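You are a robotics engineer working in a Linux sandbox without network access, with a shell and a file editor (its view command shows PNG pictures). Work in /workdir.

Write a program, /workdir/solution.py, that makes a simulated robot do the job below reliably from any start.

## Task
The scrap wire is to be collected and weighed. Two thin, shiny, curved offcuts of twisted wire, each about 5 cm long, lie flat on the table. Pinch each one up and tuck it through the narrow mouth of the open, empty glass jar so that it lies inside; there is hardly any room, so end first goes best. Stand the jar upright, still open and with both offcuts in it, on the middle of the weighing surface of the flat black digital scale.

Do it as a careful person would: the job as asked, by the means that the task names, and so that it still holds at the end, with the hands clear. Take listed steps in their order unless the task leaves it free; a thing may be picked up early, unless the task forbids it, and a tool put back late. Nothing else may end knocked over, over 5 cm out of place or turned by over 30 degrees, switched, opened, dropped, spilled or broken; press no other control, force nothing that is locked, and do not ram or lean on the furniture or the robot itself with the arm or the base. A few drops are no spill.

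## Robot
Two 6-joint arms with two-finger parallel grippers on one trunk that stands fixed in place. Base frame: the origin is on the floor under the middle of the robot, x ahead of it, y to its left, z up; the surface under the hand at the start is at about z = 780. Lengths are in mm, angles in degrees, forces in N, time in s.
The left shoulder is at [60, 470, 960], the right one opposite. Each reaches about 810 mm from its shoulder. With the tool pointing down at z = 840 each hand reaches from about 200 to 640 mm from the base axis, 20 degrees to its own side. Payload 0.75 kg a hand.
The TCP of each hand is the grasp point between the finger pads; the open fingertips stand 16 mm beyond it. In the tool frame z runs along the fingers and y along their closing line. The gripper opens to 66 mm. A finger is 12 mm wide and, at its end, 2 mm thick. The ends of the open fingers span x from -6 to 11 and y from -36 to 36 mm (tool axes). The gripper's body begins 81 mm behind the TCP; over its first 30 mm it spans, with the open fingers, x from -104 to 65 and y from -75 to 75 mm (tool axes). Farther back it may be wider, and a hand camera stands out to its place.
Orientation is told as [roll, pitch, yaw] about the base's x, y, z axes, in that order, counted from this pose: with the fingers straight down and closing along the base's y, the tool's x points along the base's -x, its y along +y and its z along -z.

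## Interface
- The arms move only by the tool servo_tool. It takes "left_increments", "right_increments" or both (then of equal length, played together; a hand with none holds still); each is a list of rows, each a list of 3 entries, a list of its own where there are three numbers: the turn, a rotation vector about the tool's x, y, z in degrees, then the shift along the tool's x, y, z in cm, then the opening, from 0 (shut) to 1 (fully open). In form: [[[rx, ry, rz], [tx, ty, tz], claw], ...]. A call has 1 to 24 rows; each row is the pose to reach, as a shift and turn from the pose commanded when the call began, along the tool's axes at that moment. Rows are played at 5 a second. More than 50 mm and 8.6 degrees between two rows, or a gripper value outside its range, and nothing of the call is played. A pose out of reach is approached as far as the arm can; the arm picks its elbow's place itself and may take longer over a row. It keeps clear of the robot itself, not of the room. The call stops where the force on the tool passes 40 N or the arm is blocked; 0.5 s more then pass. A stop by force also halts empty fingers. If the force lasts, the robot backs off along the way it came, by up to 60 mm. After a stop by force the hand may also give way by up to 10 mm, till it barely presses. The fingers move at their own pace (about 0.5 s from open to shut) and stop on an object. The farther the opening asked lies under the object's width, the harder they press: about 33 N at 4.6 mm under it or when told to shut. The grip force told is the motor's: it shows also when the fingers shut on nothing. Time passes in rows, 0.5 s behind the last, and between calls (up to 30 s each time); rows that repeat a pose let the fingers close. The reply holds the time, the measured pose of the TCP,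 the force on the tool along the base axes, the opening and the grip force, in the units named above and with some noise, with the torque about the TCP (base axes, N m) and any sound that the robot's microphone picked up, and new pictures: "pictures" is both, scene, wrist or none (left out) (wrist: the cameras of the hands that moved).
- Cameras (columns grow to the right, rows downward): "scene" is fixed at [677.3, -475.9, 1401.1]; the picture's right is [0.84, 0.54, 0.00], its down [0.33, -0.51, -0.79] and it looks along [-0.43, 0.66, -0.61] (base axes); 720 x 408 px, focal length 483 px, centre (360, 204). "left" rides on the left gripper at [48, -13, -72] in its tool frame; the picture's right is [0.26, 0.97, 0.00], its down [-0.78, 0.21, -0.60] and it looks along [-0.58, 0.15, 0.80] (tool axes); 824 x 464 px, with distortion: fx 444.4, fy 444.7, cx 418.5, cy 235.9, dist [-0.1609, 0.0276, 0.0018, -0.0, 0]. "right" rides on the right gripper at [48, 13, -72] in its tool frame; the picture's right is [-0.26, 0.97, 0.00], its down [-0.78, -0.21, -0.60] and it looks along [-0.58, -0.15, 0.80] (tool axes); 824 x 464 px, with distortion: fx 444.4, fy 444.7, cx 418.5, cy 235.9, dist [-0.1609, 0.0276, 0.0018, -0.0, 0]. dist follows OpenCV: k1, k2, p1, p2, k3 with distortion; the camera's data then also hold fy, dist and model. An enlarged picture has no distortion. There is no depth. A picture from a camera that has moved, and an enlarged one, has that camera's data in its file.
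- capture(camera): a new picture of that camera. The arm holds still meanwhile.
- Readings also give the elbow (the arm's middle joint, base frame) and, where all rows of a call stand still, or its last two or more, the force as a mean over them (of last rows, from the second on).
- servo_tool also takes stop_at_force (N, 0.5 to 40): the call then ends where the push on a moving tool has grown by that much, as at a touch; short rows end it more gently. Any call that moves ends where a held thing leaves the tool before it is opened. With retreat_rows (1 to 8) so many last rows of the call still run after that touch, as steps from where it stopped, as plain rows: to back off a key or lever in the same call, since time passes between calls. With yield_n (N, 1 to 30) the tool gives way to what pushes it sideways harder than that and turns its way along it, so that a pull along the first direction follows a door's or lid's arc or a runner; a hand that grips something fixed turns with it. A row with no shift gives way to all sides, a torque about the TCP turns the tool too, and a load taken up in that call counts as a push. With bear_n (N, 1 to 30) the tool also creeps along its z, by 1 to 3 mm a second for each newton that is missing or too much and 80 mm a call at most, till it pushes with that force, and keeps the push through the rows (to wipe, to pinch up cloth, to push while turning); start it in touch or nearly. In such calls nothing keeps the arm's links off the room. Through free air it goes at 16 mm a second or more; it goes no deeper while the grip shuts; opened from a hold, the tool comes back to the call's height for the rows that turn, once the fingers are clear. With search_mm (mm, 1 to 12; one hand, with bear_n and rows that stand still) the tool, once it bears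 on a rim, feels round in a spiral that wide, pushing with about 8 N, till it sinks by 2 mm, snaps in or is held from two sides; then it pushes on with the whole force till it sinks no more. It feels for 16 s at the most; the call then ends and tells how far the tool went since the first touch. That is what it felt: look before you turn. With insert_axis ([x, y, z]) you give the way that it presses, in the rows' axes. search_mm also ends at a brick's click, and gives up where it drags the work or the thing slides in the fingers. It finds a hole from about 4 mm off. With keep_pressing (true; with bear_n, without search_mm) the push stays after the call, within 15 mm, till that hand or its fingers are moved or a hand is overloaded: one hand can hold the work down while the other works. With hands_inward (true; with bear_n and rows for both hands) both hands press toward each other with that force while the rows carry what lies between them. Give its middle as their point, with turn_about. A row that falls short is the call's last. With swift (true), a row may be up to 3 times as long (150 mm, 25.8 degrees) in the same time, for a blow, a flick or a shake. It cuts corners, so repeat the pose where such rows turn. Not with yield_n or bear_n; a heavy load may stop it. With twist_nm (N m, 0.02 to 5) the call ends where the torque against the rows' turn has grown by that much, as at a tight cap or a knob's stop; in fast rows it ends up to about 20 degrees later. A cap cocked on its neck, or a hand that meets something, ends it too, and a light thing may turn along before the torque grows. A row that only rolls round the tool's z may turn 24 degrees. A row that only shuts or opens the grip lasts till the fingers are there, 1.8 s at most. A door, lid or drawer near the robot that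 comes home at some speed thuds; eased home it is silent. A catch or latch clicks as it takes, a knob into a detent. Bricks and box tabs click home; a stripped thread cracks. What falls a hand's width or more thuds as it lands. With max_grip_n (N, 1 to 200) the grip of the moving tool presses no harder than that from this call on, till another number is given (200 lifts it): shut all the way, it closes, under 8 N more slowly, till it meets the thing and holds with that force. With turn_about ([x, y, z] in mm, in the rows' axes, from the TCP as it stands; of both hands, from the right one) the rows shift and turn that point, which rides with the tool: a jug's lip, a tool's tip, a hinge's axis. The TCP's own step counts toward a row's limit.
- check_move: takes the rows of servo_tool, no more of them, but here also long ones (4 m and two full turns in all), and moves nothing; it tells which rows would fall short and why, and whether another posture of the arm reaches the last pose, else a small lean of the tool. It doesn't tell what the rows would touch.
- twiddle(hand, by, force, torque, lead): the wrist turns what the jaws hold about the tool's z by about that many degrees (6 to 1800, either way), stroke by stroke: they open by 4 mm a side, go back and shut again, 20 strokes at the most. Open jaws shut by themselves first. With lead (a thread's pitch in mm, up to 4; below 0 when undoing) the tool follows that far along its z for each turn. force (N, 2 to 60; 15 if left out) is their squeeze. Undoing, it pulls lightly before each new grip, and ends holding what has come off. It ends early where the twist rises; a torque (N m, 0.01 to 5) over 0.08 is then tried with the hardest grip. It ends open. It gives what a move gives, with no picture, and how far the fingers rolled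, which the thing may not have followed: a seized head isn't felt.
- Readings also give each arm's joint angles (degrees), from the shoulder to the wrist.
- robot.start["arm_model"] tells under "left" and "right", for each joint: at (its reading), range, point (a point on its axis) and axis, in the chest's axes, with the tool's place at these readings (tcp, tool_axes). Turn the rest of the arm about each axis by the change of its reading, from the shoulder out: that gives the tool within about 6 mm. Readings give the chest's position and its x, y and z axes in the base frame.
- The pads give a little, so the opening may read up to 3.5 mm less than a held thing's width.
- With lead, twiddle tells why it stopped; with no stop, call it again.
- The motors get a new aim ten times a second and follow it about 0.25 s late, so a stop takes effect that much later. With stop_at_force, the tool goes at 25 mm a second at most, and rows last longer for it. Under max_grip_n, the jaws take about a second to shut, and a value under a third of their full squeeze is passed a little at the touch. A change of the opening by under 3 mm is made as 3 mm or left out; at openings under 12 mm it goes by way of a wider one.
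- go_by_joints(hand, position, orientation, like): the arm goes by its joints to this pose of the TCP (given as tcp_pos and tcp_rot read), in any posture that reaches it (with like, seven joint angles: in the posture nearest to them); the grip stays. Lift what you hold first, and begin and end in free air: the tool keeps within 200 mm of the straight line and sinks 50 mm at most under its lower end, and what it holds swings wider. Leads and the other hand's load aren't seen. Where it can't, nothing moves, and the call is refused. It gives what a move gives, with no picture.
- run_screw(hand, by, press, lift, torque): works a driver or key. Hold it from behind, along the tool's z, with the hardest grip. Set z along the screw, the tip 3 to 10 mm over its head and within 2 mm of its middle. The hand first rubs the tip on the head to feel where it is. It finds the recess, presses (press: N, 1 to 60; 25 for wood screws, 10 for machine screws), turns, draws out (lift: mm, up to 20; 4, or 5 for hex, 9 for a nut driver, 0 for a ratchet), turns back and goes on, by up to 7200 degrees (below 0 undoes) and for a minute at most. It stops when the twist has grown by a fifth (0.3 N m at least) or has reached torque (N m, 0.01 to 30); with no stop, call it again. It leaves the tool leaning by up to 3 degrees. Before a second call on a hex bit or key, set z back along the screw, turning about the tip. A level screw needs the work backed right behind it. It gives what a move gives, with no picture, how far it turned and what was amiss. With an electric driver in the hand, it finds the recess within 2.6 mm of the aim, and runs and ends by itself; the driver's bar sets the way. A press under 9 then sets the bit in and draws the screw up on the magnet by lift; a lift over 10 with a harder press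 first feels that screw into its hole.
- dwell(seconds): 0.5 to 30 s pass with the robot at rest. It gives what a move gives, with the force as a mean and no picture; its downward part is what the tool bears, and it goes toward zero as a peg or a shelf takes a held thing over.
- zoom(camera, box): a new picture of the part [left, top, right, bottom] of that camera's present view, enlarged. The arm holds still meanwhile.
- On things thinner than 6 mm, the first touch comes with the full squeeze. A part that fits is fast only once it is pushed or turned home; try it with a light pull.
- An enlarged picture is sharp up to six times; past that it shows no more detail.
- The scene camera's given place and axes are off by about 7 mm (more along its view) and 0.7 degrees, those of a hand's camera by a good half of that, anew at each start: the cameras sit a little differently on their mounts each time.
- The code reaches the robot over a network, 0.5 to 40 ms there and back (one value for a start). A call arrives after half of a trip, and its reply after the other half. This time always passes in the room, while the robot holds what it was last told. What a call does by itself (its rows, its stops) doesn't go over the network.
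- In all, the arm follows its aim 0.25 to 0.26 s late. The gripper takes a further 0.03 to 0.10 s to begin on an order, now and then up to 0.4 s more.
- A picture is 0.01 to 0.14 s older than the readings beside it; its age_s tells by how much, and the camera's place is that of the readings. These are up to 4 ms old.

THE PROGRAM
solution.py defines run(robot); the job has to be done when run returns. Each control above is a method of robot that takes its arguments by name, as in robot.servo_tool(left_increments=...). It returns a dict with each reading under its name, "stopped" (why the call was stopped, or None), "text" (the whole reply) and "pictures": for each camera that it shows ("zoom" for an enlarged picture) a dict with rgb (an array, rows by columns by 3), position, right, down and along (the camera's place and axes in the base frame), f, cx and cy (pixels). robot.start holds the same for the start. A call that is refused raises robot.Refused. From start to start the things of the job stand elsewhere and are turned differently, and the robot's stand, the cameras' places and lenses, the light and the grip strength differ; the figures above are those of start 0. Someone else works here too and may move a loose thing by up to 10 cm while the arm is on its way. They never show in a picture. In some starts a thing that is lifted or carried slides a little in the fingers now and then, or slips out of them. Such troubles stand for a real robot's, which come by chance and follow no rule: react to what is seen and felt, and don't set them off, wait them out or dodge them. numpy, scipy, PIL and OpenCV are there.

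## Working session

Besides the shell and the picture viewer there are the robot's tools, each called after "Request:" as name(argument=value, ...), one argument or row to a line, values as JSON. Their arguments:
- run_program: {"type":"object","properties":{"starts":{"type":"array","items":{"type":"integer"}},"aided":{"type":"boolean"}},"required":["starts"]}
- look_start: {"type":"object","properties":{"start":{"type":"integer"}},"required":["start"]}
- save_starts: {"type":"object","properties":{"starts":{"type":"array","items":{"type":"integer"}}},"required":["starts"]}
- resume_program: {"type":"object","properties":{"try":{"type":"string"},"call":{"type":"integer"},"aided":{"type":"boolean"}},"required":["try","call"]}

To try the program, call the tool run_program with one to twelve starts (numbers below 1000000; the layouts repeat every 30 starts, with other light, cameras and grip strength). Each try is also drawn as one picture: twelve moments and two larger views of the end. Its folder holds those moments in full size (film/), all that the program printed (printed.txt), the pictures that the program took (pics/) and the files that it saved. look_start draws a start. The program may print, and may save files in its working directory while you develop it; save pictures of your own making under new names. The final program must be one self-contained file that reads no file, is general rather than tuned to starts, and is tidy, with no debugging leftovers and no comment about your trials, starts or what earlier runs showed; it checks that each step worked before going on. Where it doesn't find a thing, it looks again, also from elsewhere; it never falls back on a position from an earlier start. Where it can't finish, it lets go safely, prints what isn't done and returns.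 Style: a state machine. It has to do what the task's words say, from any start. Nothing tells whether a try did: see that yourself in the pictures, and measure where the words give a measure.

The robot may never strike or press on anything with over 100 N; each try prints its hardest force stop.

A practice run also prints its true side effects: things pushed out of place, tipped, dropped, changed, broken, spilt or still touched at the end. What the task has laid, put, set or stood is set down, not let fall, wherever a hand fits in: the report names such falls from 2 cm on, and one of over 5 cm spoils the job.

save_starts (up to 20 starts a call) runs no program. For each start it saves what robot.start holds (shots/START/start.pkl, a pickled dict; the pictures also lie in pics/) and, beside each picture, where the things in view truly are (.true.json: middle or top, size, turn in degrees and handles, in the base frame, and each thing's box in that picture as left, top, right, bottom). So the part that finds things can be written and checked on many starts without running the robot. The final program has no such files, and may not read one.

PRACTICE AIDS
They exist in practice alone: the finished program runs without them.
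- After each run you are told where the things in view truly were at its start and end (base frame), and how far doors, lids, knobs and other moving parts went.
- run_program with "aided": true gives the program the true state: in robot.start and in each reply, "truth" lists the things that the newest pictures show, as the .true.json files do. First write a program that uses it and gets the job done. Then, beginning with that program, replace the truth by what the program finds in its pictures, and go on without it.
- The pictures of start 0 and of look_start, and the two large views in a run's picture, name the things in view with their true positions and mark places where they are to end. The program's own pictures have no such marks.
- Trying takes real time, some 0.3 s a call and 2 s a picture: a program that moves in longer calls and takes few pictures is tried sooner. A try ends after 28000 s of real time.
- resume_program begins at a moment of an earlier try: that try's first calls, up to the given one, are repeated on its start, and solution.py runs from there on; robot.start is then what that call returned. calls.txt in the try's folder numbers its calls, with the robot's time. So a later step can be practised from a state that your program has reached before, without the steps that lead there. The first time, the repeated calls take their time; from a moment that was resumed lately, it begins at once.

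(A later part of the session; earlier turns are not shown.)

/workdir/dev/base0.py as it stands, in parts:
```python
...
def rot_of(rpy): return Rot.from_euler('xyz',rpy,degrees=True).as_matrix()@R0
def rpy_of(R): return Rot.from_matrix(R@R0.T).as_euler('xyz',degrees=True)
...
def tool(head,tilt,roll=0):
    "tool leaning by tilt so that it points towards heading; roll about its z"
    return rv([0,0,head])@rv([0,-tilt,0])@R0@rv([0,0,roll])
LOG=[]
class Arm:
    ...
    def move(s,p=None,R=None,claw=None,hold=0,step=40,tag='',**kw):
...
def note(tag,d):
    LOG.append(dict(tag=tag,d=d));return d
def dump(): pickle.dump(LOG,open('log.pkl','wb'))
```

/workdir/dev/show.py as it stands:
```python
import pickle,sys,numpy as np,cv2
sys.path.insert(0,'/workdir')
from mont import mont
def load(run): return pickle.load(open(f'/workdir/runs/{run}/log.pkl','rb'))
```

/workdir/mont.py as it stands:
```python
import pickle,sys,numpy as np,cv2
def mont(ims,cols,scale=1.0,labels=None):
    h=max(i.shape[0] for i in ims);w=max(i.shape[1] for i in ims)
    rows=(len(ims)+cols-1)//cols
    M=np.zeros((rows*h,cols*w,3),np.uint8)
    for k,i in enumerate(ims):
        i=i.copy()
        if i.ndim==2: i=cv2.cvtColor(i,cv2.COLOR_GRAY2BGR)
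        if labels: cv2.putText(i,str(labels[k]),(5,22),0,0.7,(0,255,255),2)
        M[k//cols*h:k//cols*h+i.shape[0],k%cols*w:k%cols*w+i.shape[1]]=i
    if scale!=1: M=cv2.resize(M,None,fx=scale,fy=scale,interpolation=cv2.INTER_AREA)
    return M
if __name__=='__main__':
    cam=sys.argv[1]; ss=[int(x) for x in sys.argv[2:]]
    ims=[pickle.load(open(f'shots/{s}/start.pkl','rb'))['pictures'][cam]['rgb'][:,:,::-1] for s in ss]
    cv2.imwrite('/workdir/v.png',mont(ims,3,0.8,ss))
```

View /workdir/v.png

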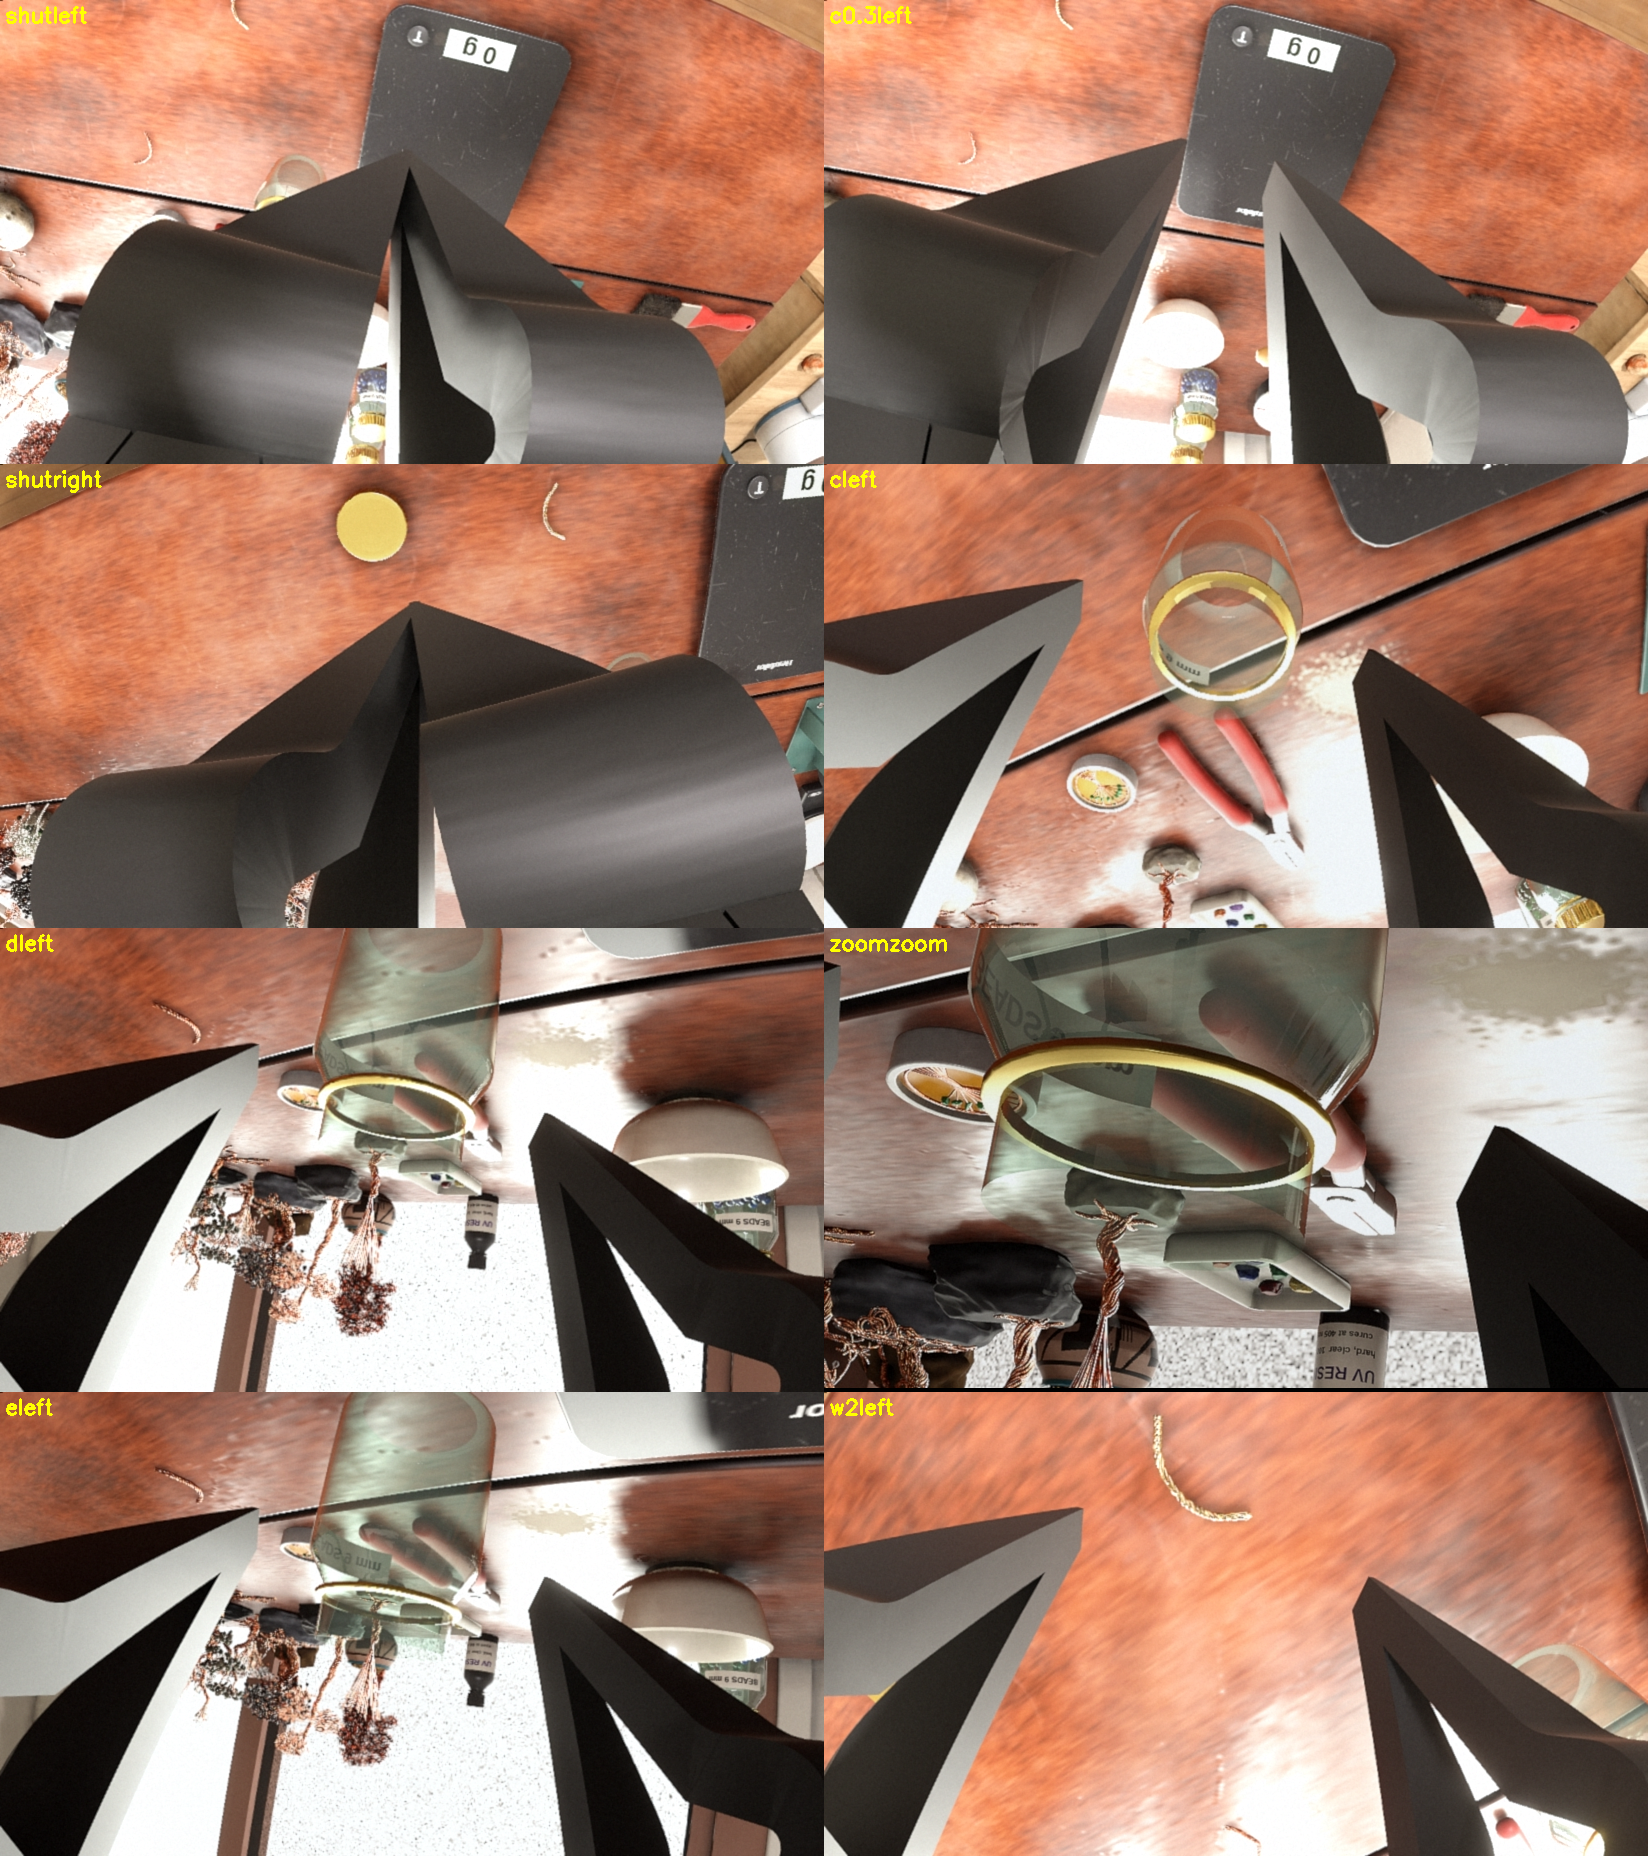

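```bash
cd /workdir; cat > dev/kin0.py <<'E'
J6=[0,1,3,4,5,6]
class Chain:
    def __init__(s,start,side):
        m=start['arm_model'][side];C=np.array(start['chest axes']).T;o=np.array(start['chest position'])
        s.at=np.array(m['at'])[J6];s.range=np.array(m['range'])[J6]
        s.pt=np.array(m['point'])[J6]@C.T+o;ax=np.array(m['axis'])[J6]@C.T;s.ax=ax/np.linalg.norm(ax,axis=1)[:,None]
        s.tcp=C@np.array(m['tcp'])+o;s.R=Rot.from_matrix(C@np.array(m['tool_axes']).T).as_matrix()
    def fk(s,q,jac=False):
        R=np.eye(3);t=np.zeros(3);A=[];P=[]
        for a,p,d in zip(s.ax,s.pt,np.radians(q-s.at)):
            A.append(R@a);P.append(R@p+t)
            M=cv2.Rodrigues(a*d)[0];t=t+R@(p-M@p);R=R@M
        p=R@s.tcp+t
        if not jac:return p,R@s.R
        A=np.array(A);return p,R@s.R,np.vstack([np.cross(A,p-np.array(P)).T,A.T])
    def ik(s,p,R,q):
        q=np.array(q,float)
        for i in range(60):
            a,B,J=s.fk(q,True);e=np.r_[p-a,200*cv2.Rodrigues(R@B.T)[0].ravel()];J[3:]*=200
            if np.abs(e).max()<0.01:return q
            d=np.degrees(np.linalg.solve(J.T@J+4*np.eye(6),J.T@e));q+=d*min(1,20/np.abs(d).max())
        return None
E
python3 - <<'E'
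import sys; sys.path.insert(0,'dev')
from show import *
exec(open('dev/base0.py').read());exec(open('dev/kin0.py').read())
np.set_printoptions(suppress=True,linewidth=200)
L=load('003_start0')
ch=Chain(L[0]['d'],'left')
for e in L:
    if e.get('side')=='left':
        d=e['d'];q=np.array(d['left_joint angles'])[J6];p,R,J=ch.fk(q,True)
        qc=ch.ik(e['cp'],e['cR'],q)
        J[:3]/=1000
        tau=J.T@np.r_[d['left_ft_force'],d['left_ft_torque']]
        print(e['tag'].ljust(5),(p-d['left_tcp_pos']).round(1),qc.round(1),(qc-q).round(1),tau.round(2))
E
```

```text
shut  [-0.  -0.   0.4] [ 49.7   5.6  71.3   0.2 103.7  49.6] [-0.  0.  0. -0. -0. -0.] [ 0.19  0.74  1.94 -0.01  0.78  0.02]
c0.3  [-0.2  0.2  0.3] [ 49.7   5.6  71.3   0.2 103.7  49.6] [-0.   0.   0.  -0.  -0.1 -0. ] [0.38 1.01 2.34 0.1  0.89 0.02]
c0.6  [-0.4  0.1  0.1] [ 49.7   5.6  71.3   0.2 103.7  49.6] [-0.   0.   0.  -0.1 -0.1 -0. ] [-0.01  0.67  2.17 -0.06  1.    0.01]
a     [-0.1  0.1 -0.1] [35.2 11.7 86.3  0.  82.   5.2] [-0.1  1.   0.2 -0.4 -0.4 -0.2] [ 0.47 -2.43 -2.24  0.17 -0.11 -0.03]
b     [0.1 0.2 0.1] [39.4 31.3 65.5 -0.  83.2 -0.7] [-0.   1.2 -1.2 -0.   0.  -0.6] [-0.34  2.05  5.98  0.02  3.89  0.06]
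c     [0.  0.3 0.4] [39.1 45.2 46.7 -0.  88.2 -0.9] [-0.2  0.9 -0.8 -0.2  0.  -0.2] [0.47 3.21 6.92 0.02 5.31 0.01]
x+2   [0.4 0.3 0.4] [39.  45.7 45.7 -0.  88.6 -1. ] [-0.1  0.2  0.5 -0.2 -0.6 -0.1] [ 0.14  2.67  6.18 -0.03  5.   -0.01]
x+2   [0.5 0.3 0.2] [38.9 46.2 44.8 -0.  89.1 -1.2] [-0.1  0.4 -0.  -0.2 -0.2 -0.2] [0.45 3.47 7.09 0.07 5.5  0.03]
x+2   [-0.5 -0.2  0. ] [38.8 46.7 43.8 -0.  89.6 -1.3] [-0.2  0.4 -0.2 -0.2 -0.1 -0.2] [0.29 3.64 7.42 0.02 5.84 0.06]
x-2   [0.4 0.2 0.5] [38.9 46.2 44.8 -0.  89.1 -1.2] [-0.  -0.1  0.8 -0.2 -0.5 -0.1] [ 0.2  -3.47 -3.7  -0.01 -1.85  0.01]
x-2   [0.1 0.3 0.3] [39.  45.7 45.7 -0.  88.6 -1. ] [ 0.1 -0.6  1.2 -0.2 -0.9  0.1] [ 0.11 -3.04 -3.88 -0.04 -2.26  0.  ]
x-2   [0.5 0.3 0.4] [39.1 45.2 46.7 -0.  88.2 -0.9] [ 0.2 -1.1  0.9 -0.2 -0.6  0.2] [ 0.46 -2.96 -5.4   0.07 -3.91 -0.04]
x-2   [ 0.   0.1 -0. ] [39.3 44.7 47.6 -0.  87.8 -0.8] [ 0.3 -1.6  1.  -0.2 -0.6  0.2] [-0.22 -2.08 -5.76 -0.19 -4.74 -0.08]
x-2   [-0.3 -0.1 -0.1] [39.4 44.2 48.5 -0.  87.4 -0.6] [ 0.2 -2.1  0.9 -0.3 -0.6  0.2] [-0.32 -2.42 -7.06 -0.18 -5.86 -0.03]
x-2   [-0.2  0.1  0.3] [39.5 43.7 49.3 -0.  87.  -0.5] [ 0.2 -2.5  1.1 -0.3 -0.8  0.2] [-0.39 -2.06 -7.46 -0.23 -6.43 -0.04]
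z+2   [-0.  -0.2  0.6] [39.5 43.7 49.  -0.  87.3 -0.5] [ 0.1 -2.4  0.8 -0.3 -0.5  0.1] [-0.53 -0.83 -5.76 -0.29 -5.52 -0.07]
z+2   [-0.  -0.3  0.2] [39.5 43.6 48.7 -0.  87.7 -0.5] [ 0.1 -2.5  0.5 -0.3 -0.4  0.1] [ 0.23  3.46  1.06  0.   -1.05 -0.03]
z+2   [-0.2  0.1 -0.4] [39.5 43.6 48.4 -0.  88.1 -0.5] [ 0.1 -2.5  0.2 -0.3 -0.2  0.1] [-0.2   4.12  1.89 -0.16 -0.54 -0.04]
z+2   [-0.4 -0.  -0.3] [39.5 43.6 48.  -0.  88.4 -0.5] [ 0.1 -2.4  0.1 -0.3 -0.3  0.1] [ 0.04  4.67  2.52 -0.07 -0.23 -0.02]
z+2   [-0.1 -0.1 -0.4] [39.5 43.6 47.7 -0.  88.8 -0.5] [ 0.1 -2.4  0.2 -0.3 -0.3  0.1] [-0.2   4.52  2.39 -0.2  -0.29 -0.01]
z+2   [ 0.  -0.2  0.3] [39.5 43.6 47.3 -0.  89.2 -0.5] [ 0.1 -2.3  0.3 -0.3 -0.4  0.1] [ 0.01  4.73  2.49 -0.09 -0.27 -0.01]
z-2   [ 0.2 -0.3  0.4] [39.5 43.6 47.7 -0.  88.8 -0.5] [ 0.1 -2.3  0.8 -0.3 -0.8  0.1] [-0.55  1.78 -0.75 -0.24 -1.69  0.01]
z-2   [-0.2 -0.2  0. ] [39.5 43.6 48.  -0.  88.4 -0.5] [ 0.1 -2.3  0.8 -0.3 -0.6  0.1] [ 0.17 -1.49 -6.2   0.02 -5.51  0.02]
z-2   [-0.1 -0.3 -0.2] [39.5 43.6 48.4 -0.  88.1 -0.5] [ 0.1 -2.3  1.2 -0.3 -0.8  0.1] [ 0.06 -0.46 -3.67 -0.02 -3.42  0.  ]
z-2   [-0.1  0.1  0.1] [39.5 43.6 48.7 -0.  87.7 -0.5] [ 0.1 -2.2  1.4 -0.3 -0.9  0.1] [ 0.02 -2.3  -6.26 -0.05 -5.1  -0.01]
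z-2   [ 0.3 -0.1  0.3] [39.5 43.7 49.  -0.  87.3 -0.5] [ 0.1 -2.1  1.1 -0.3 -0.7  0.1] [-0.34 -2.68 -7.   -0.17 -5.64  0.01]
z-2   [ 0.3 -0.1  0.1] [39.5 43.7 49.3 -0.  87.  -0.5] [ 0.1 -2.1  1.1 -0.3 -0.7  0.1] [-0.2  -2.45 -6.75 -0.09 -5.45 -0.01]
d     [ 0.  -0.2  0.4] [ 38.5  18.6 106.4   3.8  15.1  -4.9] [-0.2 -1.8  0.8  0.2 -0.9 -0.2] [ 1.37  1.73 -3.81  0.09 -1.89 -0.07]
e     [ 0.   0.5 -0.3] [ 38.8  19.8 125.9  -2.7 -20.6   1.8] [  0.1   0.5  11.8 -18.8 -23.7  18.7] [ 0.21  2.2  -3.13 -0.05 -1.1  -0.08]
up    [0.  0.2 0.5] [43.3 23.3 78.6  0.  78.1  3.2] [  0.9 -15.7  31.7  -0.5 -24.7   0.6] [-0.45  3.13  6.39 -0.31  4.69 -0.04]
w     [ 0.3  0.4 -0.2] [56.6 36.9 73.4  0.  69.7  6.6] [  2.1 -10.7  24.7  -2.  -23.4   2.1] [ 0.46  2.87  6.83 -0.05  5.62 -0.03]
w2    [0.5 0.2 0.1] [56.6 40.2 75.7  0.  64.2  6.6] [  1.9  -7.7  20.7  -2.  -21.4   2.1] [-0.11 -2.7  -1.99 -0.11 -0.31 -0.03]
```

```bash
cd /workdir; cat > dev/e2.py <<'E'
def run(robot):
    L=Arm(robot,'left');Rr=Arm(robot,'right')
    note('start',robot.start)
    np.set_printoptions(suppress=True,linewidth=200)
    ch=Chain(robot.start,'left')
    Rr.move([330,-350,1050],tool(30,0),claw=1,tag='away')
    for p,R in [([480,60,930],tool(-44,30)),([350,250,900],tool(-37,0))]:
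        L.move(p,R,tag='go')
        q0=ch.ik(L.cp,L.cR,L.q[J6])
        for j in [1,2,0,4,3]:
            s=[1,1,1,0.5,0.5][[1,2,0,4,3].index(j)]*(0.5 if j==0 else 1)
            for dq in [1,2,3,3,2,1,0,-1,-2,-3,-4,-4,-3,-2,-1,0]:
                q=q0.copy();q[j]+=dq*s
                L.move(*ch.fk(q),tag=f'j{j}')
    dump()
E
cat dev/base0.py dev/kin0.py dev/e2.py > solution.py
```

```text
(no output)
```

Request:
run_program(
  starts=[1],
)

```text
start 1: the program ran to its end; ended at 127 s after 163 calls; force stops 0; side effects: none; picture: runs/004_start1/film.png
truly, at the start (base frame, mm): twisted copper offcut middle [477.0, -96.0, 781.0], turned -119.0 degrees; empty bead jar middle [473.0, 56.0, 826.0], turned 168.0 degrees; twisted brass offcut middle [274.0, -29.0, 781.0], turned -130.0 degrees; bead scale pan top [438.0, 250.0, 798.0], turned -90.0 degrees; bead scale tare button middle [334.0, 195.0, 799.0], slid to -0.0 (shut 0.0, open 2.0); lid of the empty bead jar middle [320.0, -100.0, 787.0], turned -90.0 degrees; bead scale middle [420.0, 250.0, 789.0], turned -90.0 degrees; coiler crank middle [605.0, 312.0, 899.0], turned to 0.0 degrees (shut 0.0, open 360.0); tree pendant in its resin mould middle [605.0, -45.0, 786.0], turned -90.0 degrees; bead dish middle [700.0, 200.0, 806.0], turned -90.0 degrees; coiler reel middle [678.0, 400.0, 820.0], turned to 0.0 degrees (shut 0.0, open 360.0); pliers middle [671.0, 32.0, 788.0], turned 0.0 degrees
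truly, at the end (base frame, mm): twisted copper offcut middle [477.0, -96.0, 781.0], turned -119.0 degrees; empty bead jar middle [473.0, 56.0, 826.0], turned 168.0 degrees; twisted brass offcut middle [274.0, -29.0, 781.0], turned -130.0 degrees; bead scale pan top [438.0, 250.0, 798.0], turned -90.0 degrees; bead scale tare button middle [334.0, 195.0, 799.0], slid to -0.0 (shut 0.0, open 2.0); bead scale middle [420.0, 250.0, 789.0], turned -90.0 degrees; coiler crank middle [605.0, 312.0, 899.0], turned to 0.0 degrees (shut 0.0, open 360.0); trailing bead plant middle [603.0, -397.0, 837.0], turned -90.0 degrees; lid of the empty bead jar middle [320.0, -100.0, 787.0], turned -90.0 degrees; bead dish middle [700.0, 200.0, 806.0], turned -90.0 degrees; coiler reel middle [678.0, 400.0, 820.0], turned to 0.0 degrees (shut 0.0, open 360.0); pliers middle [671.0, 32.0, 788.0], turned 0.0 degrees; lacy copper tree middle [651.0, -289.0, 846.0], turned -90.0 degrees; flat copper tree middle [608.0, -511.0, 821.0], turned -90.0 degrees; tree pendant in its resin mould middle [605.0, -45.0, 786.0], turned -90.0 degrees; mixed chip tree middle [710.0, -417.0, 843.0], turned -90.0 degrees
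truly, parts that move: bead scale tare button slides from 0 (shut) to 2 (open) mm: -0 at the start, -0 to -0 on the way, -0 at the end; coiler crank turns from 0 (shut) to 360 (open) degrees: 0 at the start, 0 to 0 on the way, 0 at the end; coiler reel turns from 0 (shut) to 360 (open) degrees: 0 at the start, 0 to 0 on the way, 0 at the end
.2 2.2] rerr [ 0.  -0.4  0.1] F [-5.2  3.1 -1.2] gap 66.0 q [ 37.1   8.1   0.  111.1   0.2  60.4   0.2] None
j3 left t 116.2 cmd [348.2 247.6 900. ] err [0.9 1.4 2.2] rerr [ 0.  -0.4 -0.2] F [-0.6  0.9  1.3] gap 66.0 q [ 37.1   8.1   0.  111.1   0.7  60.5   0. ] None
j3 left t 117.0 cmd [347.3 246.4 900.1] err [1.3 1.5 2. ] rerr [ 0.1 -0.4 -0.1] F [ 1.3 -0.7  0.8] gap 66.0 q [ 37.1   8.2   0.  111.1   1.1  60.5   0.1] None
j3 left t 117.7 cmd [347.3 246.4 900.1] err [1.3 1.5 1.9] rerr [ 0.1 -0.4 -0.1] F [1.8 0.1 0.8] gap 66.0 q [ 37.1   8.2   0.  111.1   1.1  60.5   0.1] None
j3 left t 118.5 cmd [348.2 247.6 900. ] err [0.3 0.6 2. ] rerr [-0.1 -0.1  0.1] F [-5.1  3.  -1.2] gap 66.0 q [ 37.1   8.2   0.  111.1   1.   60.5   0.1] None
j3 left t 119.2 cmd [349.1 248.8 900. ] err [0.5 0.8 2.1] rerr [-0.1 -0.2  0.1] F [-2.2  2.6  0.9] gap 66.0 q [ 37.1   8.2   0.  111.1   0.5  60.5   0.1] None
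j3 left t 120.0 cmd [350. 250. 900.] err [-0.2 -0.3  2.1] rerr [-0.4  0.1  0.2] F [-0.2 -0.1  3.2] gap 66.0 q [ 37.1   8.2   0.  111.1   0.4  60.5   0. ] None
j3 left t 120.7 cmd [350.9 251.2 900. ] err [-0.4 -0.3  1.9] rerr [-0.4  0.   0.1] F [ 0.9 -0.9  1.4] gap 66.0 q [ 37.1   8.2   0.  111.1  -0.1  60.5   0. ] None
j3 left t 121.5 cmd [351.8 252.4 900. ] err [-0.1 -0.2  1.8] rerr [-0.3  0.   0.1] F [ 0.2 -1.5  1. ] gap 66.0 q [ 37.1   8.2   0.  111.1  -0.7  60.5   0. ] None
j3 left t 122.2 cmd [352.8 253.6 900.1] err [-0.3  0.1  1.8] rerr [-0.3 -0.   0. ] F [ 1.1 -0.5  1.8] gap 66.0 q [ 37.1   8.2   0.  111.1  -1.2  60.5  -0.1] None
j3 left t 122.9 cmd [353.7 254.8 900.1] err [-0.3  0.   1.8] rerr [-0.3 -0.  -0.1] F [-2.4  2.4  0.4] gap 66.0 q [ 37.1   8.2   0.  111.1  -1.7  60.5  -0.2] None
j3 left t 123.7 cmd [353.7 254.8 900.1] err [-0.2  0.   1.8] rerr [-0.3 -0.  -0.1] F [-2.8  2.3  0.6] gap 66.0 q [ 37.1   8.2   0.  111.1  -1.8  60.5  -0.2] None
j3 left t 124.4 cmd [352.8 253.6 900.1] err [0.3 0.1 1.8] rerr [-0.3 -0.2 -0.2] F [-1.1  1.2  1. ] gap 66.0 q [ 37.1   8.2   0.  111.1  -1.4  60.4  -0.2] None
j3 left t 125.2 cmd [351.8 252.4 900. ] err [1.1 1.1 1.9] rerr [-0.  -0.4 -0.2] F [-0.8  2.1 -0.3] gap 66.0 q [ 37.1   8.2   0.  111.1  -1.3  60.4   0. ] None
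j3 left t 125.9 cmd [350.9 251.2 900. ] err [1.  1.1 1.9] rerr [ 0.  -0.4  0. ] F [-2.   1.6 -0.2] gap 66.0 q [ 37.1   8.2   0.  111.1  -0.8  60.5   0.2] None
j3 left t 126.7 cmd [350. 250. 900.] err [0.8 0.8 1.6] rerr [-0.1 -0.3  0. ] F [0.6 0.2 1.2] gap 66.0 q [ 37.1   8.2   0.  111.1  -0.1  60.5   0.1] None
```

```bash
cd /workdir; python3 - <<'E'
import sys; sys.path.insert(0,'dev')
from show import *
exec(open('dev/base0.py').read());exec(open('dev/kin0.py').read())
np.set_printoptions(suppress=True,linewidth=200)
L=load('004_start1')
ch=Chain(L[0]['d'],'left')
rows={}
k=0
for e in L:
    if e.get('side')=='left':
        d=e['d'];q=np.array(d['left_joint angles'])[J6]
        qc=ch.ik(e['cp'],e['cR'],q)
        if e['tag']=='go': k+=1;q0=qc;print('go',qc.round(1),(q-qc).round(1));continue
        j=int(e['tag'][1]);rows.setdefault((k,j),[]).append((qc[j]-q0[j],q[j]-q0[j],np.abs(np.delete(q-qc,j)).max()))
for key,v in rows.items():
    v=np.array(v);print(key);print(' cmd',' '.join(f'{x:5.1f}' for x in v[:,0]));print(' got',' '.join(f'{x:5.1f}' for x in v[:,1]));print(' oth',' '.join(f'{x:5.1f}' for x in v[:,2]))
E
```

```text
go [44.4 29.7 77.4 -0.3 43.   0.5] [-0.2 -0.5  0.  -0.2  1.   0. ]
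go [ 37.2   8.5 111.1   0.   60.4   0.1] [ 0.4  1.4 -0.9  0.1 -0.   0.5]
(1, 1)
 cmd   1.0   2.0   3.0   3.0   2.0   1.0  -0.0  -1.0  -2.0  -3.0  -4.0  -4.0  -3.0  -2.0  -1.0  -0.0
 got   0.4   1.6   2.4   2.6   2.6   2.6   2.0   1.1   0.1  -0.9  -2.0  -2.0  -2.0  -2.0  -1.5  -0.4
 oth   0.5   0.5   0.2   0.3   0.3   0.3   0.4   0.3   0.2   0.3   0.3   0.3   0.2   0.2   0.3   0.3
(1, 2)
 cmd   1.0   2.0   3.0   3.0   2.0   1.0   0.0  -1.0  -2.0  -3.0  -4.0  -4.0  -3.0  -2.0  -1.0   0.0
 got   0.5   1.6   2.3   2.4   2.4   1.3   0.1  -0.6  -1.4  -2.1  -3.3  -3.4  -3.2  -2.1  -1.4  -0.2
 oth   0.4   0.5   0.4   0.4   0.3   0.3   0.4   0.3   0.4   0.3   0.5   0.5   0.3   0.3   0.3   0.2
(1, 0)
 cmd   0.5   1.0   1.5   1.5   1.0   0.5   0.0  -0.5  -1.0  -1.5  -2.0  -2.0  -1.5  -1.0  -0.5   0.0
 got   0.4   0.7   1.3   1.4   1.2   0.6   0.1  -0.4  -0.8  -1.4  -1.8  -1.9  -1.7  -1.1  -0.6  -0.1
 oth   0.4   0.2   0.3   0.3   0.2   0.4   0.2   0.2   0.1   0.2   0.2   0.2   0.4   0.5   0.5   0.6
(1, 4)
 cmd   0.5   1.0   1.5   1.5   1.0   0.5  -0.0  -0.5  -1.0  -1.5  -2.0  -2.0  -1.5  -1.0  -0.5   0.0
 got   0.1   0.8   1.1   1.1   1.3   1.1   0.1   0.0  -1.1  -1.2  -1.9  -2.0  -1.5  -1.4  -0.8  -0.3
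 oth   0.2   0.3   0.3   0.3   0.3   0.3   0.4   0.2   0.3   0.3   0.2   0.2   0.3   0.3   0.3   0.2
(1, 3)
 cmd   0.5   1.0   1.5   1.5   1.0   0.5  -0.0  -0.5  -1.0  -1.5  -2.0  -2.0  -1.5  -1.0  -0.5  -0.0
 got   0.2   0.5   1.1   1.1   1.1   0.5   0.4  -0.5  -0.8  -1.3  -1.8  -1.8  -1.9  -1.3  -0.7  -0.5
 oth   0.2   0.1   0.1   0.1   0.1   0.2   0.1   0.1   0.1   0.1   0.1   0.1   0.1   0.1   0.2   0.1
(2, 1)
 cmd   1.0   2.0   3.0   3.0   2.0   1.0  -0.0  -1.0  -2.0  -3.0  -4.0  -4.0  -3.0  -2.0  -1.0  -0.0
 got   1.2   1.2   2.0   2.1   2.1   2.1   1.4   0.4  -0.8  -1.4  -2.6  -2.7  -2.7  -2.7  -1.7  -1.0
 oth   0.5   0.4   0.3   0.3   0.2   0.2   0.2   0.2   0.2   0.3   0.3   0.3   0.2   0.4   0.2   0.2
(2, 2)
 cmd   1.0   2.0   3.0   3.0   2.0   1.0   0.0  -1.0  -2.0  -3.0  -4.0  -4.0  -3.0  -2.0  -1.0   0.0
 got   0.4   1.3   2.2   2.4   2.4   1.3   0.3  -0.6  -1.6  -2.2  -3.2  -3.3  -3.4  -2.4  -1.3  -0.4
 oth   0.9   0.8   0.6   0.6   0.6   0.6   0.6   0.6   0.5   0.5   0.5   0.5   0.6   0.5   0.5   0.5
(2, 0)
 cmd   0.5   1.0   1.5   1.5   1.0   0.5   0.0  -0.5  -1.0  -1.5  -2.0  -2.0  -1.5  -1.0  -0.5   0.0
 got   0.2   0.7   1.0   1.0   1.0   0.7   0.1  -0.5  -0.8  -1.4  -1.8  -1.8  -1.7  -1.1  -0.6  -0.3
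 oth   0.5   0.5   0.5   0.5   0.5   0.5   0.5   0.5   0.4   0.4   0.4   0.4   0.4   0.4   0.4   0.4
(2, 4)
 cmd   0.5   1.0   1.5   1.5   1.0   0.5  -0.0  -0.5  -1.0  -1.5  -2.0  -2.0  -1.5  -1.0  -0.5  -0.0
 got   0.4   1.1   1.2   1.2   1.2   1.2   0.5  -0.4  -0.6  -1.6  -1.7  -1.6  -1.6  -0.9  -0.9  -0.3
 oth   0.4   0.4   0.4   0.4   0.4   0.4   0.4   0.4   0.4   0.4   0.4   0.4   0.4   0.4   0.4   0.4
(2, 3)
 cmd   0.5   1.0   1.5   1.5   1.0   0.5   0.0  -0.5  -1.0  -1.5  -2.0  -2.0  -1.5  -1.0  -0.5  -0.0
 got   0.2   0.7   1.1   1.1   1.0   0.5   0.4  -0.1  -0.7  -1.2  -1.7  -1.8  -1.4  -1.3  -0.8  -0.1
 oth   0.4   0.4   0.3   0.3   0.3   0.3   0.3   0.3   0.3   0.3   0.3   0.3   0.3   0.3   0.3   0.3
```

```bash
cd /workdir; cat > dev/truthcam.py <<'E'
import numpy as np,cv2,json,pickle
from scipy.optimize import least_squares
from scipy.spatial.transform import Rotation as Rot
def proj(pic,P,pos=None,R=None):
    R=np.array([pic['right'],pic['down'],pic['along']]).T if R is None else R
    pos=np.array(pic['position']) if pos is None else pos
    c=(np.asarray(P,float)-pos)@R
    x=c[...,0]/c[...,2];y=c[...,1]/c[...,2]
    if 'dist' in pic:
        k1,k2,p1,p2,k3=pic['dist'];r2=x*x+y*y;g=1+k1*r2+k2*r2*r2+k3*r2**3
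        x,y=x*g+2*p1*x*y+p2*(r2+2*x*x),y*g+p1*(r2+2*y*y)+2*p2*x*y
    return np.stack([pic['f']*x+pic['cx'],pic.get('fy',pic['f'])*y+pic['cy']],-1)
def corners(t):
    c=np.array(t['centre']);s=np.array(t['size'])/2;a=np.radians(t['yaw'])
    M=np.array([[np.cos(a),-np.sin(a),0],[np.sin(a),np.cos(a),0],[0,0,1]])
    return c+np.array([[i,j,k] for i in(-1,1) for j in(-1,1) for k in(-1,1)])*s@M.T
E
python3 - <<'E'
import sys; sys.path.insert(0,'dev')
from truthcam import *
np.set_printoptions(suppress=True,linewidth=200)
for s in [0,5]:
  d=pickle.load(open(f'shots/{s}/start.pkl','rb'))
  for c in ['left','right']:
    pic=d['pictures'][c]
    for t in json.load(open(f'shots/{s}/pics/000_{c}.true.json'))['things']:
        if 'size' in t and 'centre' in t and 'box' in t:
            u=proj(pic,corners(t));print(s,c,t['name'][:20].ljust(20),t['box'],np.r_[u.min(0),u.max(0)].round(0),proj(pic,t['centre']).round(0))
E
```

```text
0 left empty bead jar       [253, 153, 328, 250] [240. 148. 328. 260.] [287. 201.]
0 left twisted brass offcut [229, -25, 253, 30] [235. -29. 257.  30.] [246.   1.]
0 left lid of the empty bea [76, -19, 117, -4] [ 63. -81. 129. -11.] [ 97. -46.]
0 left bead scale           [352, 3, 575, 237] [347.  -2. 580. 247.] [453. 138.]
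0 right twisted copper offcu [445, 221, 467, 258] [456. 220. 486. 264.] [471. 243.]
0 right empty bead jar       [599, 205, 655, 299] [608. 174. 723. 306.] [661. 237.]
0 right twisted brass offcut [542, 18, 566, 76] [541.  15. 578.  83.] [560.  50.]
0 right lid of the empty bea [334, 23, 408, 98] [336.  25. 423. 111.] [381.  69.]
0 right bead scale           [695, -22, 856, 134] [698. -57. 949. 225.] [799. 101.]
0 right tree pendant in its  [467, 289, 512, 328] [481. 286. 530. 331.] [506. 309.]
5 left twisted copper offcu [139, 69, 169, 119] [ 86.  28. 126.  89.] [106.  60.]
5 left empty bead jar       [240, 139, 331, 247] [171. 102. 296. 232.] [242. 162.]
5 left twisted brass offcut [210, 49, 264, 76] [163.   9. 226.  37.] [194.  23.]
5 left lid of the empty bea [88, -25, 162, 31] [ 27. -98. 109. -12.] [ 71. -53.]
5 left bead scale           [398, 45, 654, 304] [361.  -1. 632. 277.] [483. 159.]
5 left tree pendant in its  [208, 275, 221, 297] [129. 227. 181. 277.] [155. 252.]
5 right twisted copper offcu [443, 168, 474, 205] [466. 130. 510. 185.] [488. 158.]
5 right twisted brass offcut [511, 120, 546, 130] [541.  72. 604. 113.] [573.  93.]
5 right lid of the empty bea [381, 67, 447, 134] [400.  26. 484. 112.] [443.  70.]
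5 right bead scale           [706, -21, 855, 130] [ 737.  -61. 1028.  226.] [839. 108.]
5 right tree pendant in its  [504, 309, 549, 347] [523. 287. 571. 331.] [547. 310.]
```

```bash
cd /workdir; cat > dev/arm1.py <<'E'
class Arm:
    def __init__(s,robot,side):
        s.r=robot;s.side=side;s.ch=Chain(robot.start,side);s.take(robot.start);s.qc=s.q.copy();s.claw=1.0
        s.lag={1:np.array([.25,.6,.6,.3,.3,.3]),-1:np.array([-.25,-1.8,-.6,-.3,-.3,-.3])}
        s.sh=s.ch.pt[1]
    def take(s,d):
        s.d=d
        s.p=np.array(d[s.side+'_tcp_pos']);s.R=rot_of(d[s.side+'_tcp_rot']);s.q=np.array(d[s.side+'_joint angles'])[J6];s.F=np.array(d[s.side+'_ft_force']);s.gap=d[s.side+'_finger_gap']
    def head(s,p): return np.degrees(np.arctan2(p[1]-s.sh[1],p[0]-s.sh[0]))
    def log(s,tag,d,want=None):
        LOG.append(dict(tag=tag,side=s.side,qc=s.qc.copy(),d=d))
        extra=[l for l in d['text'].split('\n') if not l.startswith(('left_','right_','chest','time','left joints','right joints'))]
        print(tag,s.side[0],'t',d['time_s'],'p',s.p,'err',None if want is None else (s.p-want).round(1),'q',s.q,'lag',(s.qc-s.q).round(1),'F',s.F,'gap',s.gap,d['stopped'] or '',extra or '')
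    def sync(s,q):
        p,R=s.ch.fk(q)
        d=s.r.go_by_joints(hand=s.side,position=p.tolist(),orientation=rpy_of(R).tolist(),like=np.insert(q,2,0).tolist())
        s.qc=q.copy();s.take(d);s.log('sync',d,p)
    def play(s,Q,**kw):
        Q=list(Q)
        while Q:
            part,Q=Q[:24],Q[24:]
            p0,R0_=s.ch.fk(s.qc);rows=[]
            for q in part:
                p,R=s.ch.fk(q);rows.append([Rot.from_matrix(R0_.T@R).as_rotvec(degrees=True).tolist(),(R0_.T@(p-p0)/10).tolist(),s.claw])
            k=dict(kw)
            if Q:k.pop('pictures',None)
            d=s.r.servo_tool(**{s.side+'_increments':rows},**k)
            s.take(d);s.qc=part[-1].copy()
            if d['stopped'] or 'out of reach' in d['text']:
                s.qc=s.q.copy();break
        return d
    def steps(s,a,b,step):
        n=1
        while True:
            Q=[a+(b-a)*k/n for k in range(n+1)];P=[s.ch.fk(q) for q in Q]
            if all(np.linalg.norm(x[0]-y[0])<step and np.linalg.norm(cv2.Rodrigues(x[1].T@y[1])[0])<np.radians(8) for x,y in zip(P,P[1:])):return Q[1:]
            n+=1+n//6
    def aim(s,q):
        d=q-s.q;qc=s.qc.copy()
        for j in range(6):
            if abs(d[j])>0.12: qc[j]=q[j]+s.lag[int(np.sign(d[j]))][j]
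        return qc
    def goq(s,q,tag='',step=40,claw=None,hold=1,**kw):
        if claw is not None:s.claw=claw
        q0=s.q.copy();qc=s.aim(q)
        d=s.play(s.steps(s.qc,qc,step)+[qc]*hold,**kw)
        s.log(tag,d,s.ch.fk(q)[0]);return d
    def solve(s,p,head,tilt,roll):
        R=tool(head,tilt,roll);h=s.head(p);sg=-1 if s.side=='left' else 1
        q=s.ch.ik(p,tool(h,min(tilt,30),0),np.array([sg*h,20,80,0,70,0.]))
        if q is None:return None
        best=None
        for r in(-150,-50,50,150):
            q1=q.copy();q1[5]=r;q1=s.ch.ik(p,R,q1)
            if q1 is not None and (np.abs(q1-s.ch.range.mean(1))<np.ptp(s.ch.range,axis=1)/2-3).all():return q1
E
cat > dev/e3.py <<'E'
def run(robot):
    np.set_printoptions(suppress=True,linewidth=250)
    A=[Arm(robot,'left'),Arm(robot,'right')]
    note('start',robot.start)
    park=[np.array([0,-10,95,0,90,0.]),np.array([0,-10,95,0,90,0.])]
    for a in A:
        a.sync(a.q)
    for a,q in zip(A,park):
        a.goq(q,'park')
    for a,q in zip(A,park):
        sg=1 if a.side=='left' else -1
        for (x,y,z,dh,tilt,roll) in [(380,130*sg,1000,0,0,0),(380,130*sg,1000,0,0,sg*50),(380,130*sg,1000,0,0,-sg*50),(380,50*sg,960,0,0,0),(380,50*sg,960,0,20,0),(450,0,950,0,30,0),(450,0,950,0,30,90),(450,0,950,0,30,165),(480,-30*sg,940,0,40,165),(400,80*sg,940,0,15,165),(400,80*sg,940,0,15,90),(400,80*sg,940,80,25,0),(400,80*sg,940,-80,25,0),(400,80*sg,940,0,15,-90),(400,80*sg,940,0,15,-165),(450,0,950,0,30,-165),(450,0,950,0,30,0),(380,130*sg,1000,0,0,0)]:
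            p=np.array([x,y,z],float)
            qq=a.solve(p,a.head(p)+dh,tilt,roll)
            if qq is None: print('no',x,y,z,dh,tilt,roll);continue
            a.goq(qq,'view',pictures='wrist')
        a.goq(q,'park')
    dump()
E
cat dev/base0.py dev/kin0.py dev/arm1.py dev/e3.py > solution.py
```

```text
(no output)
```

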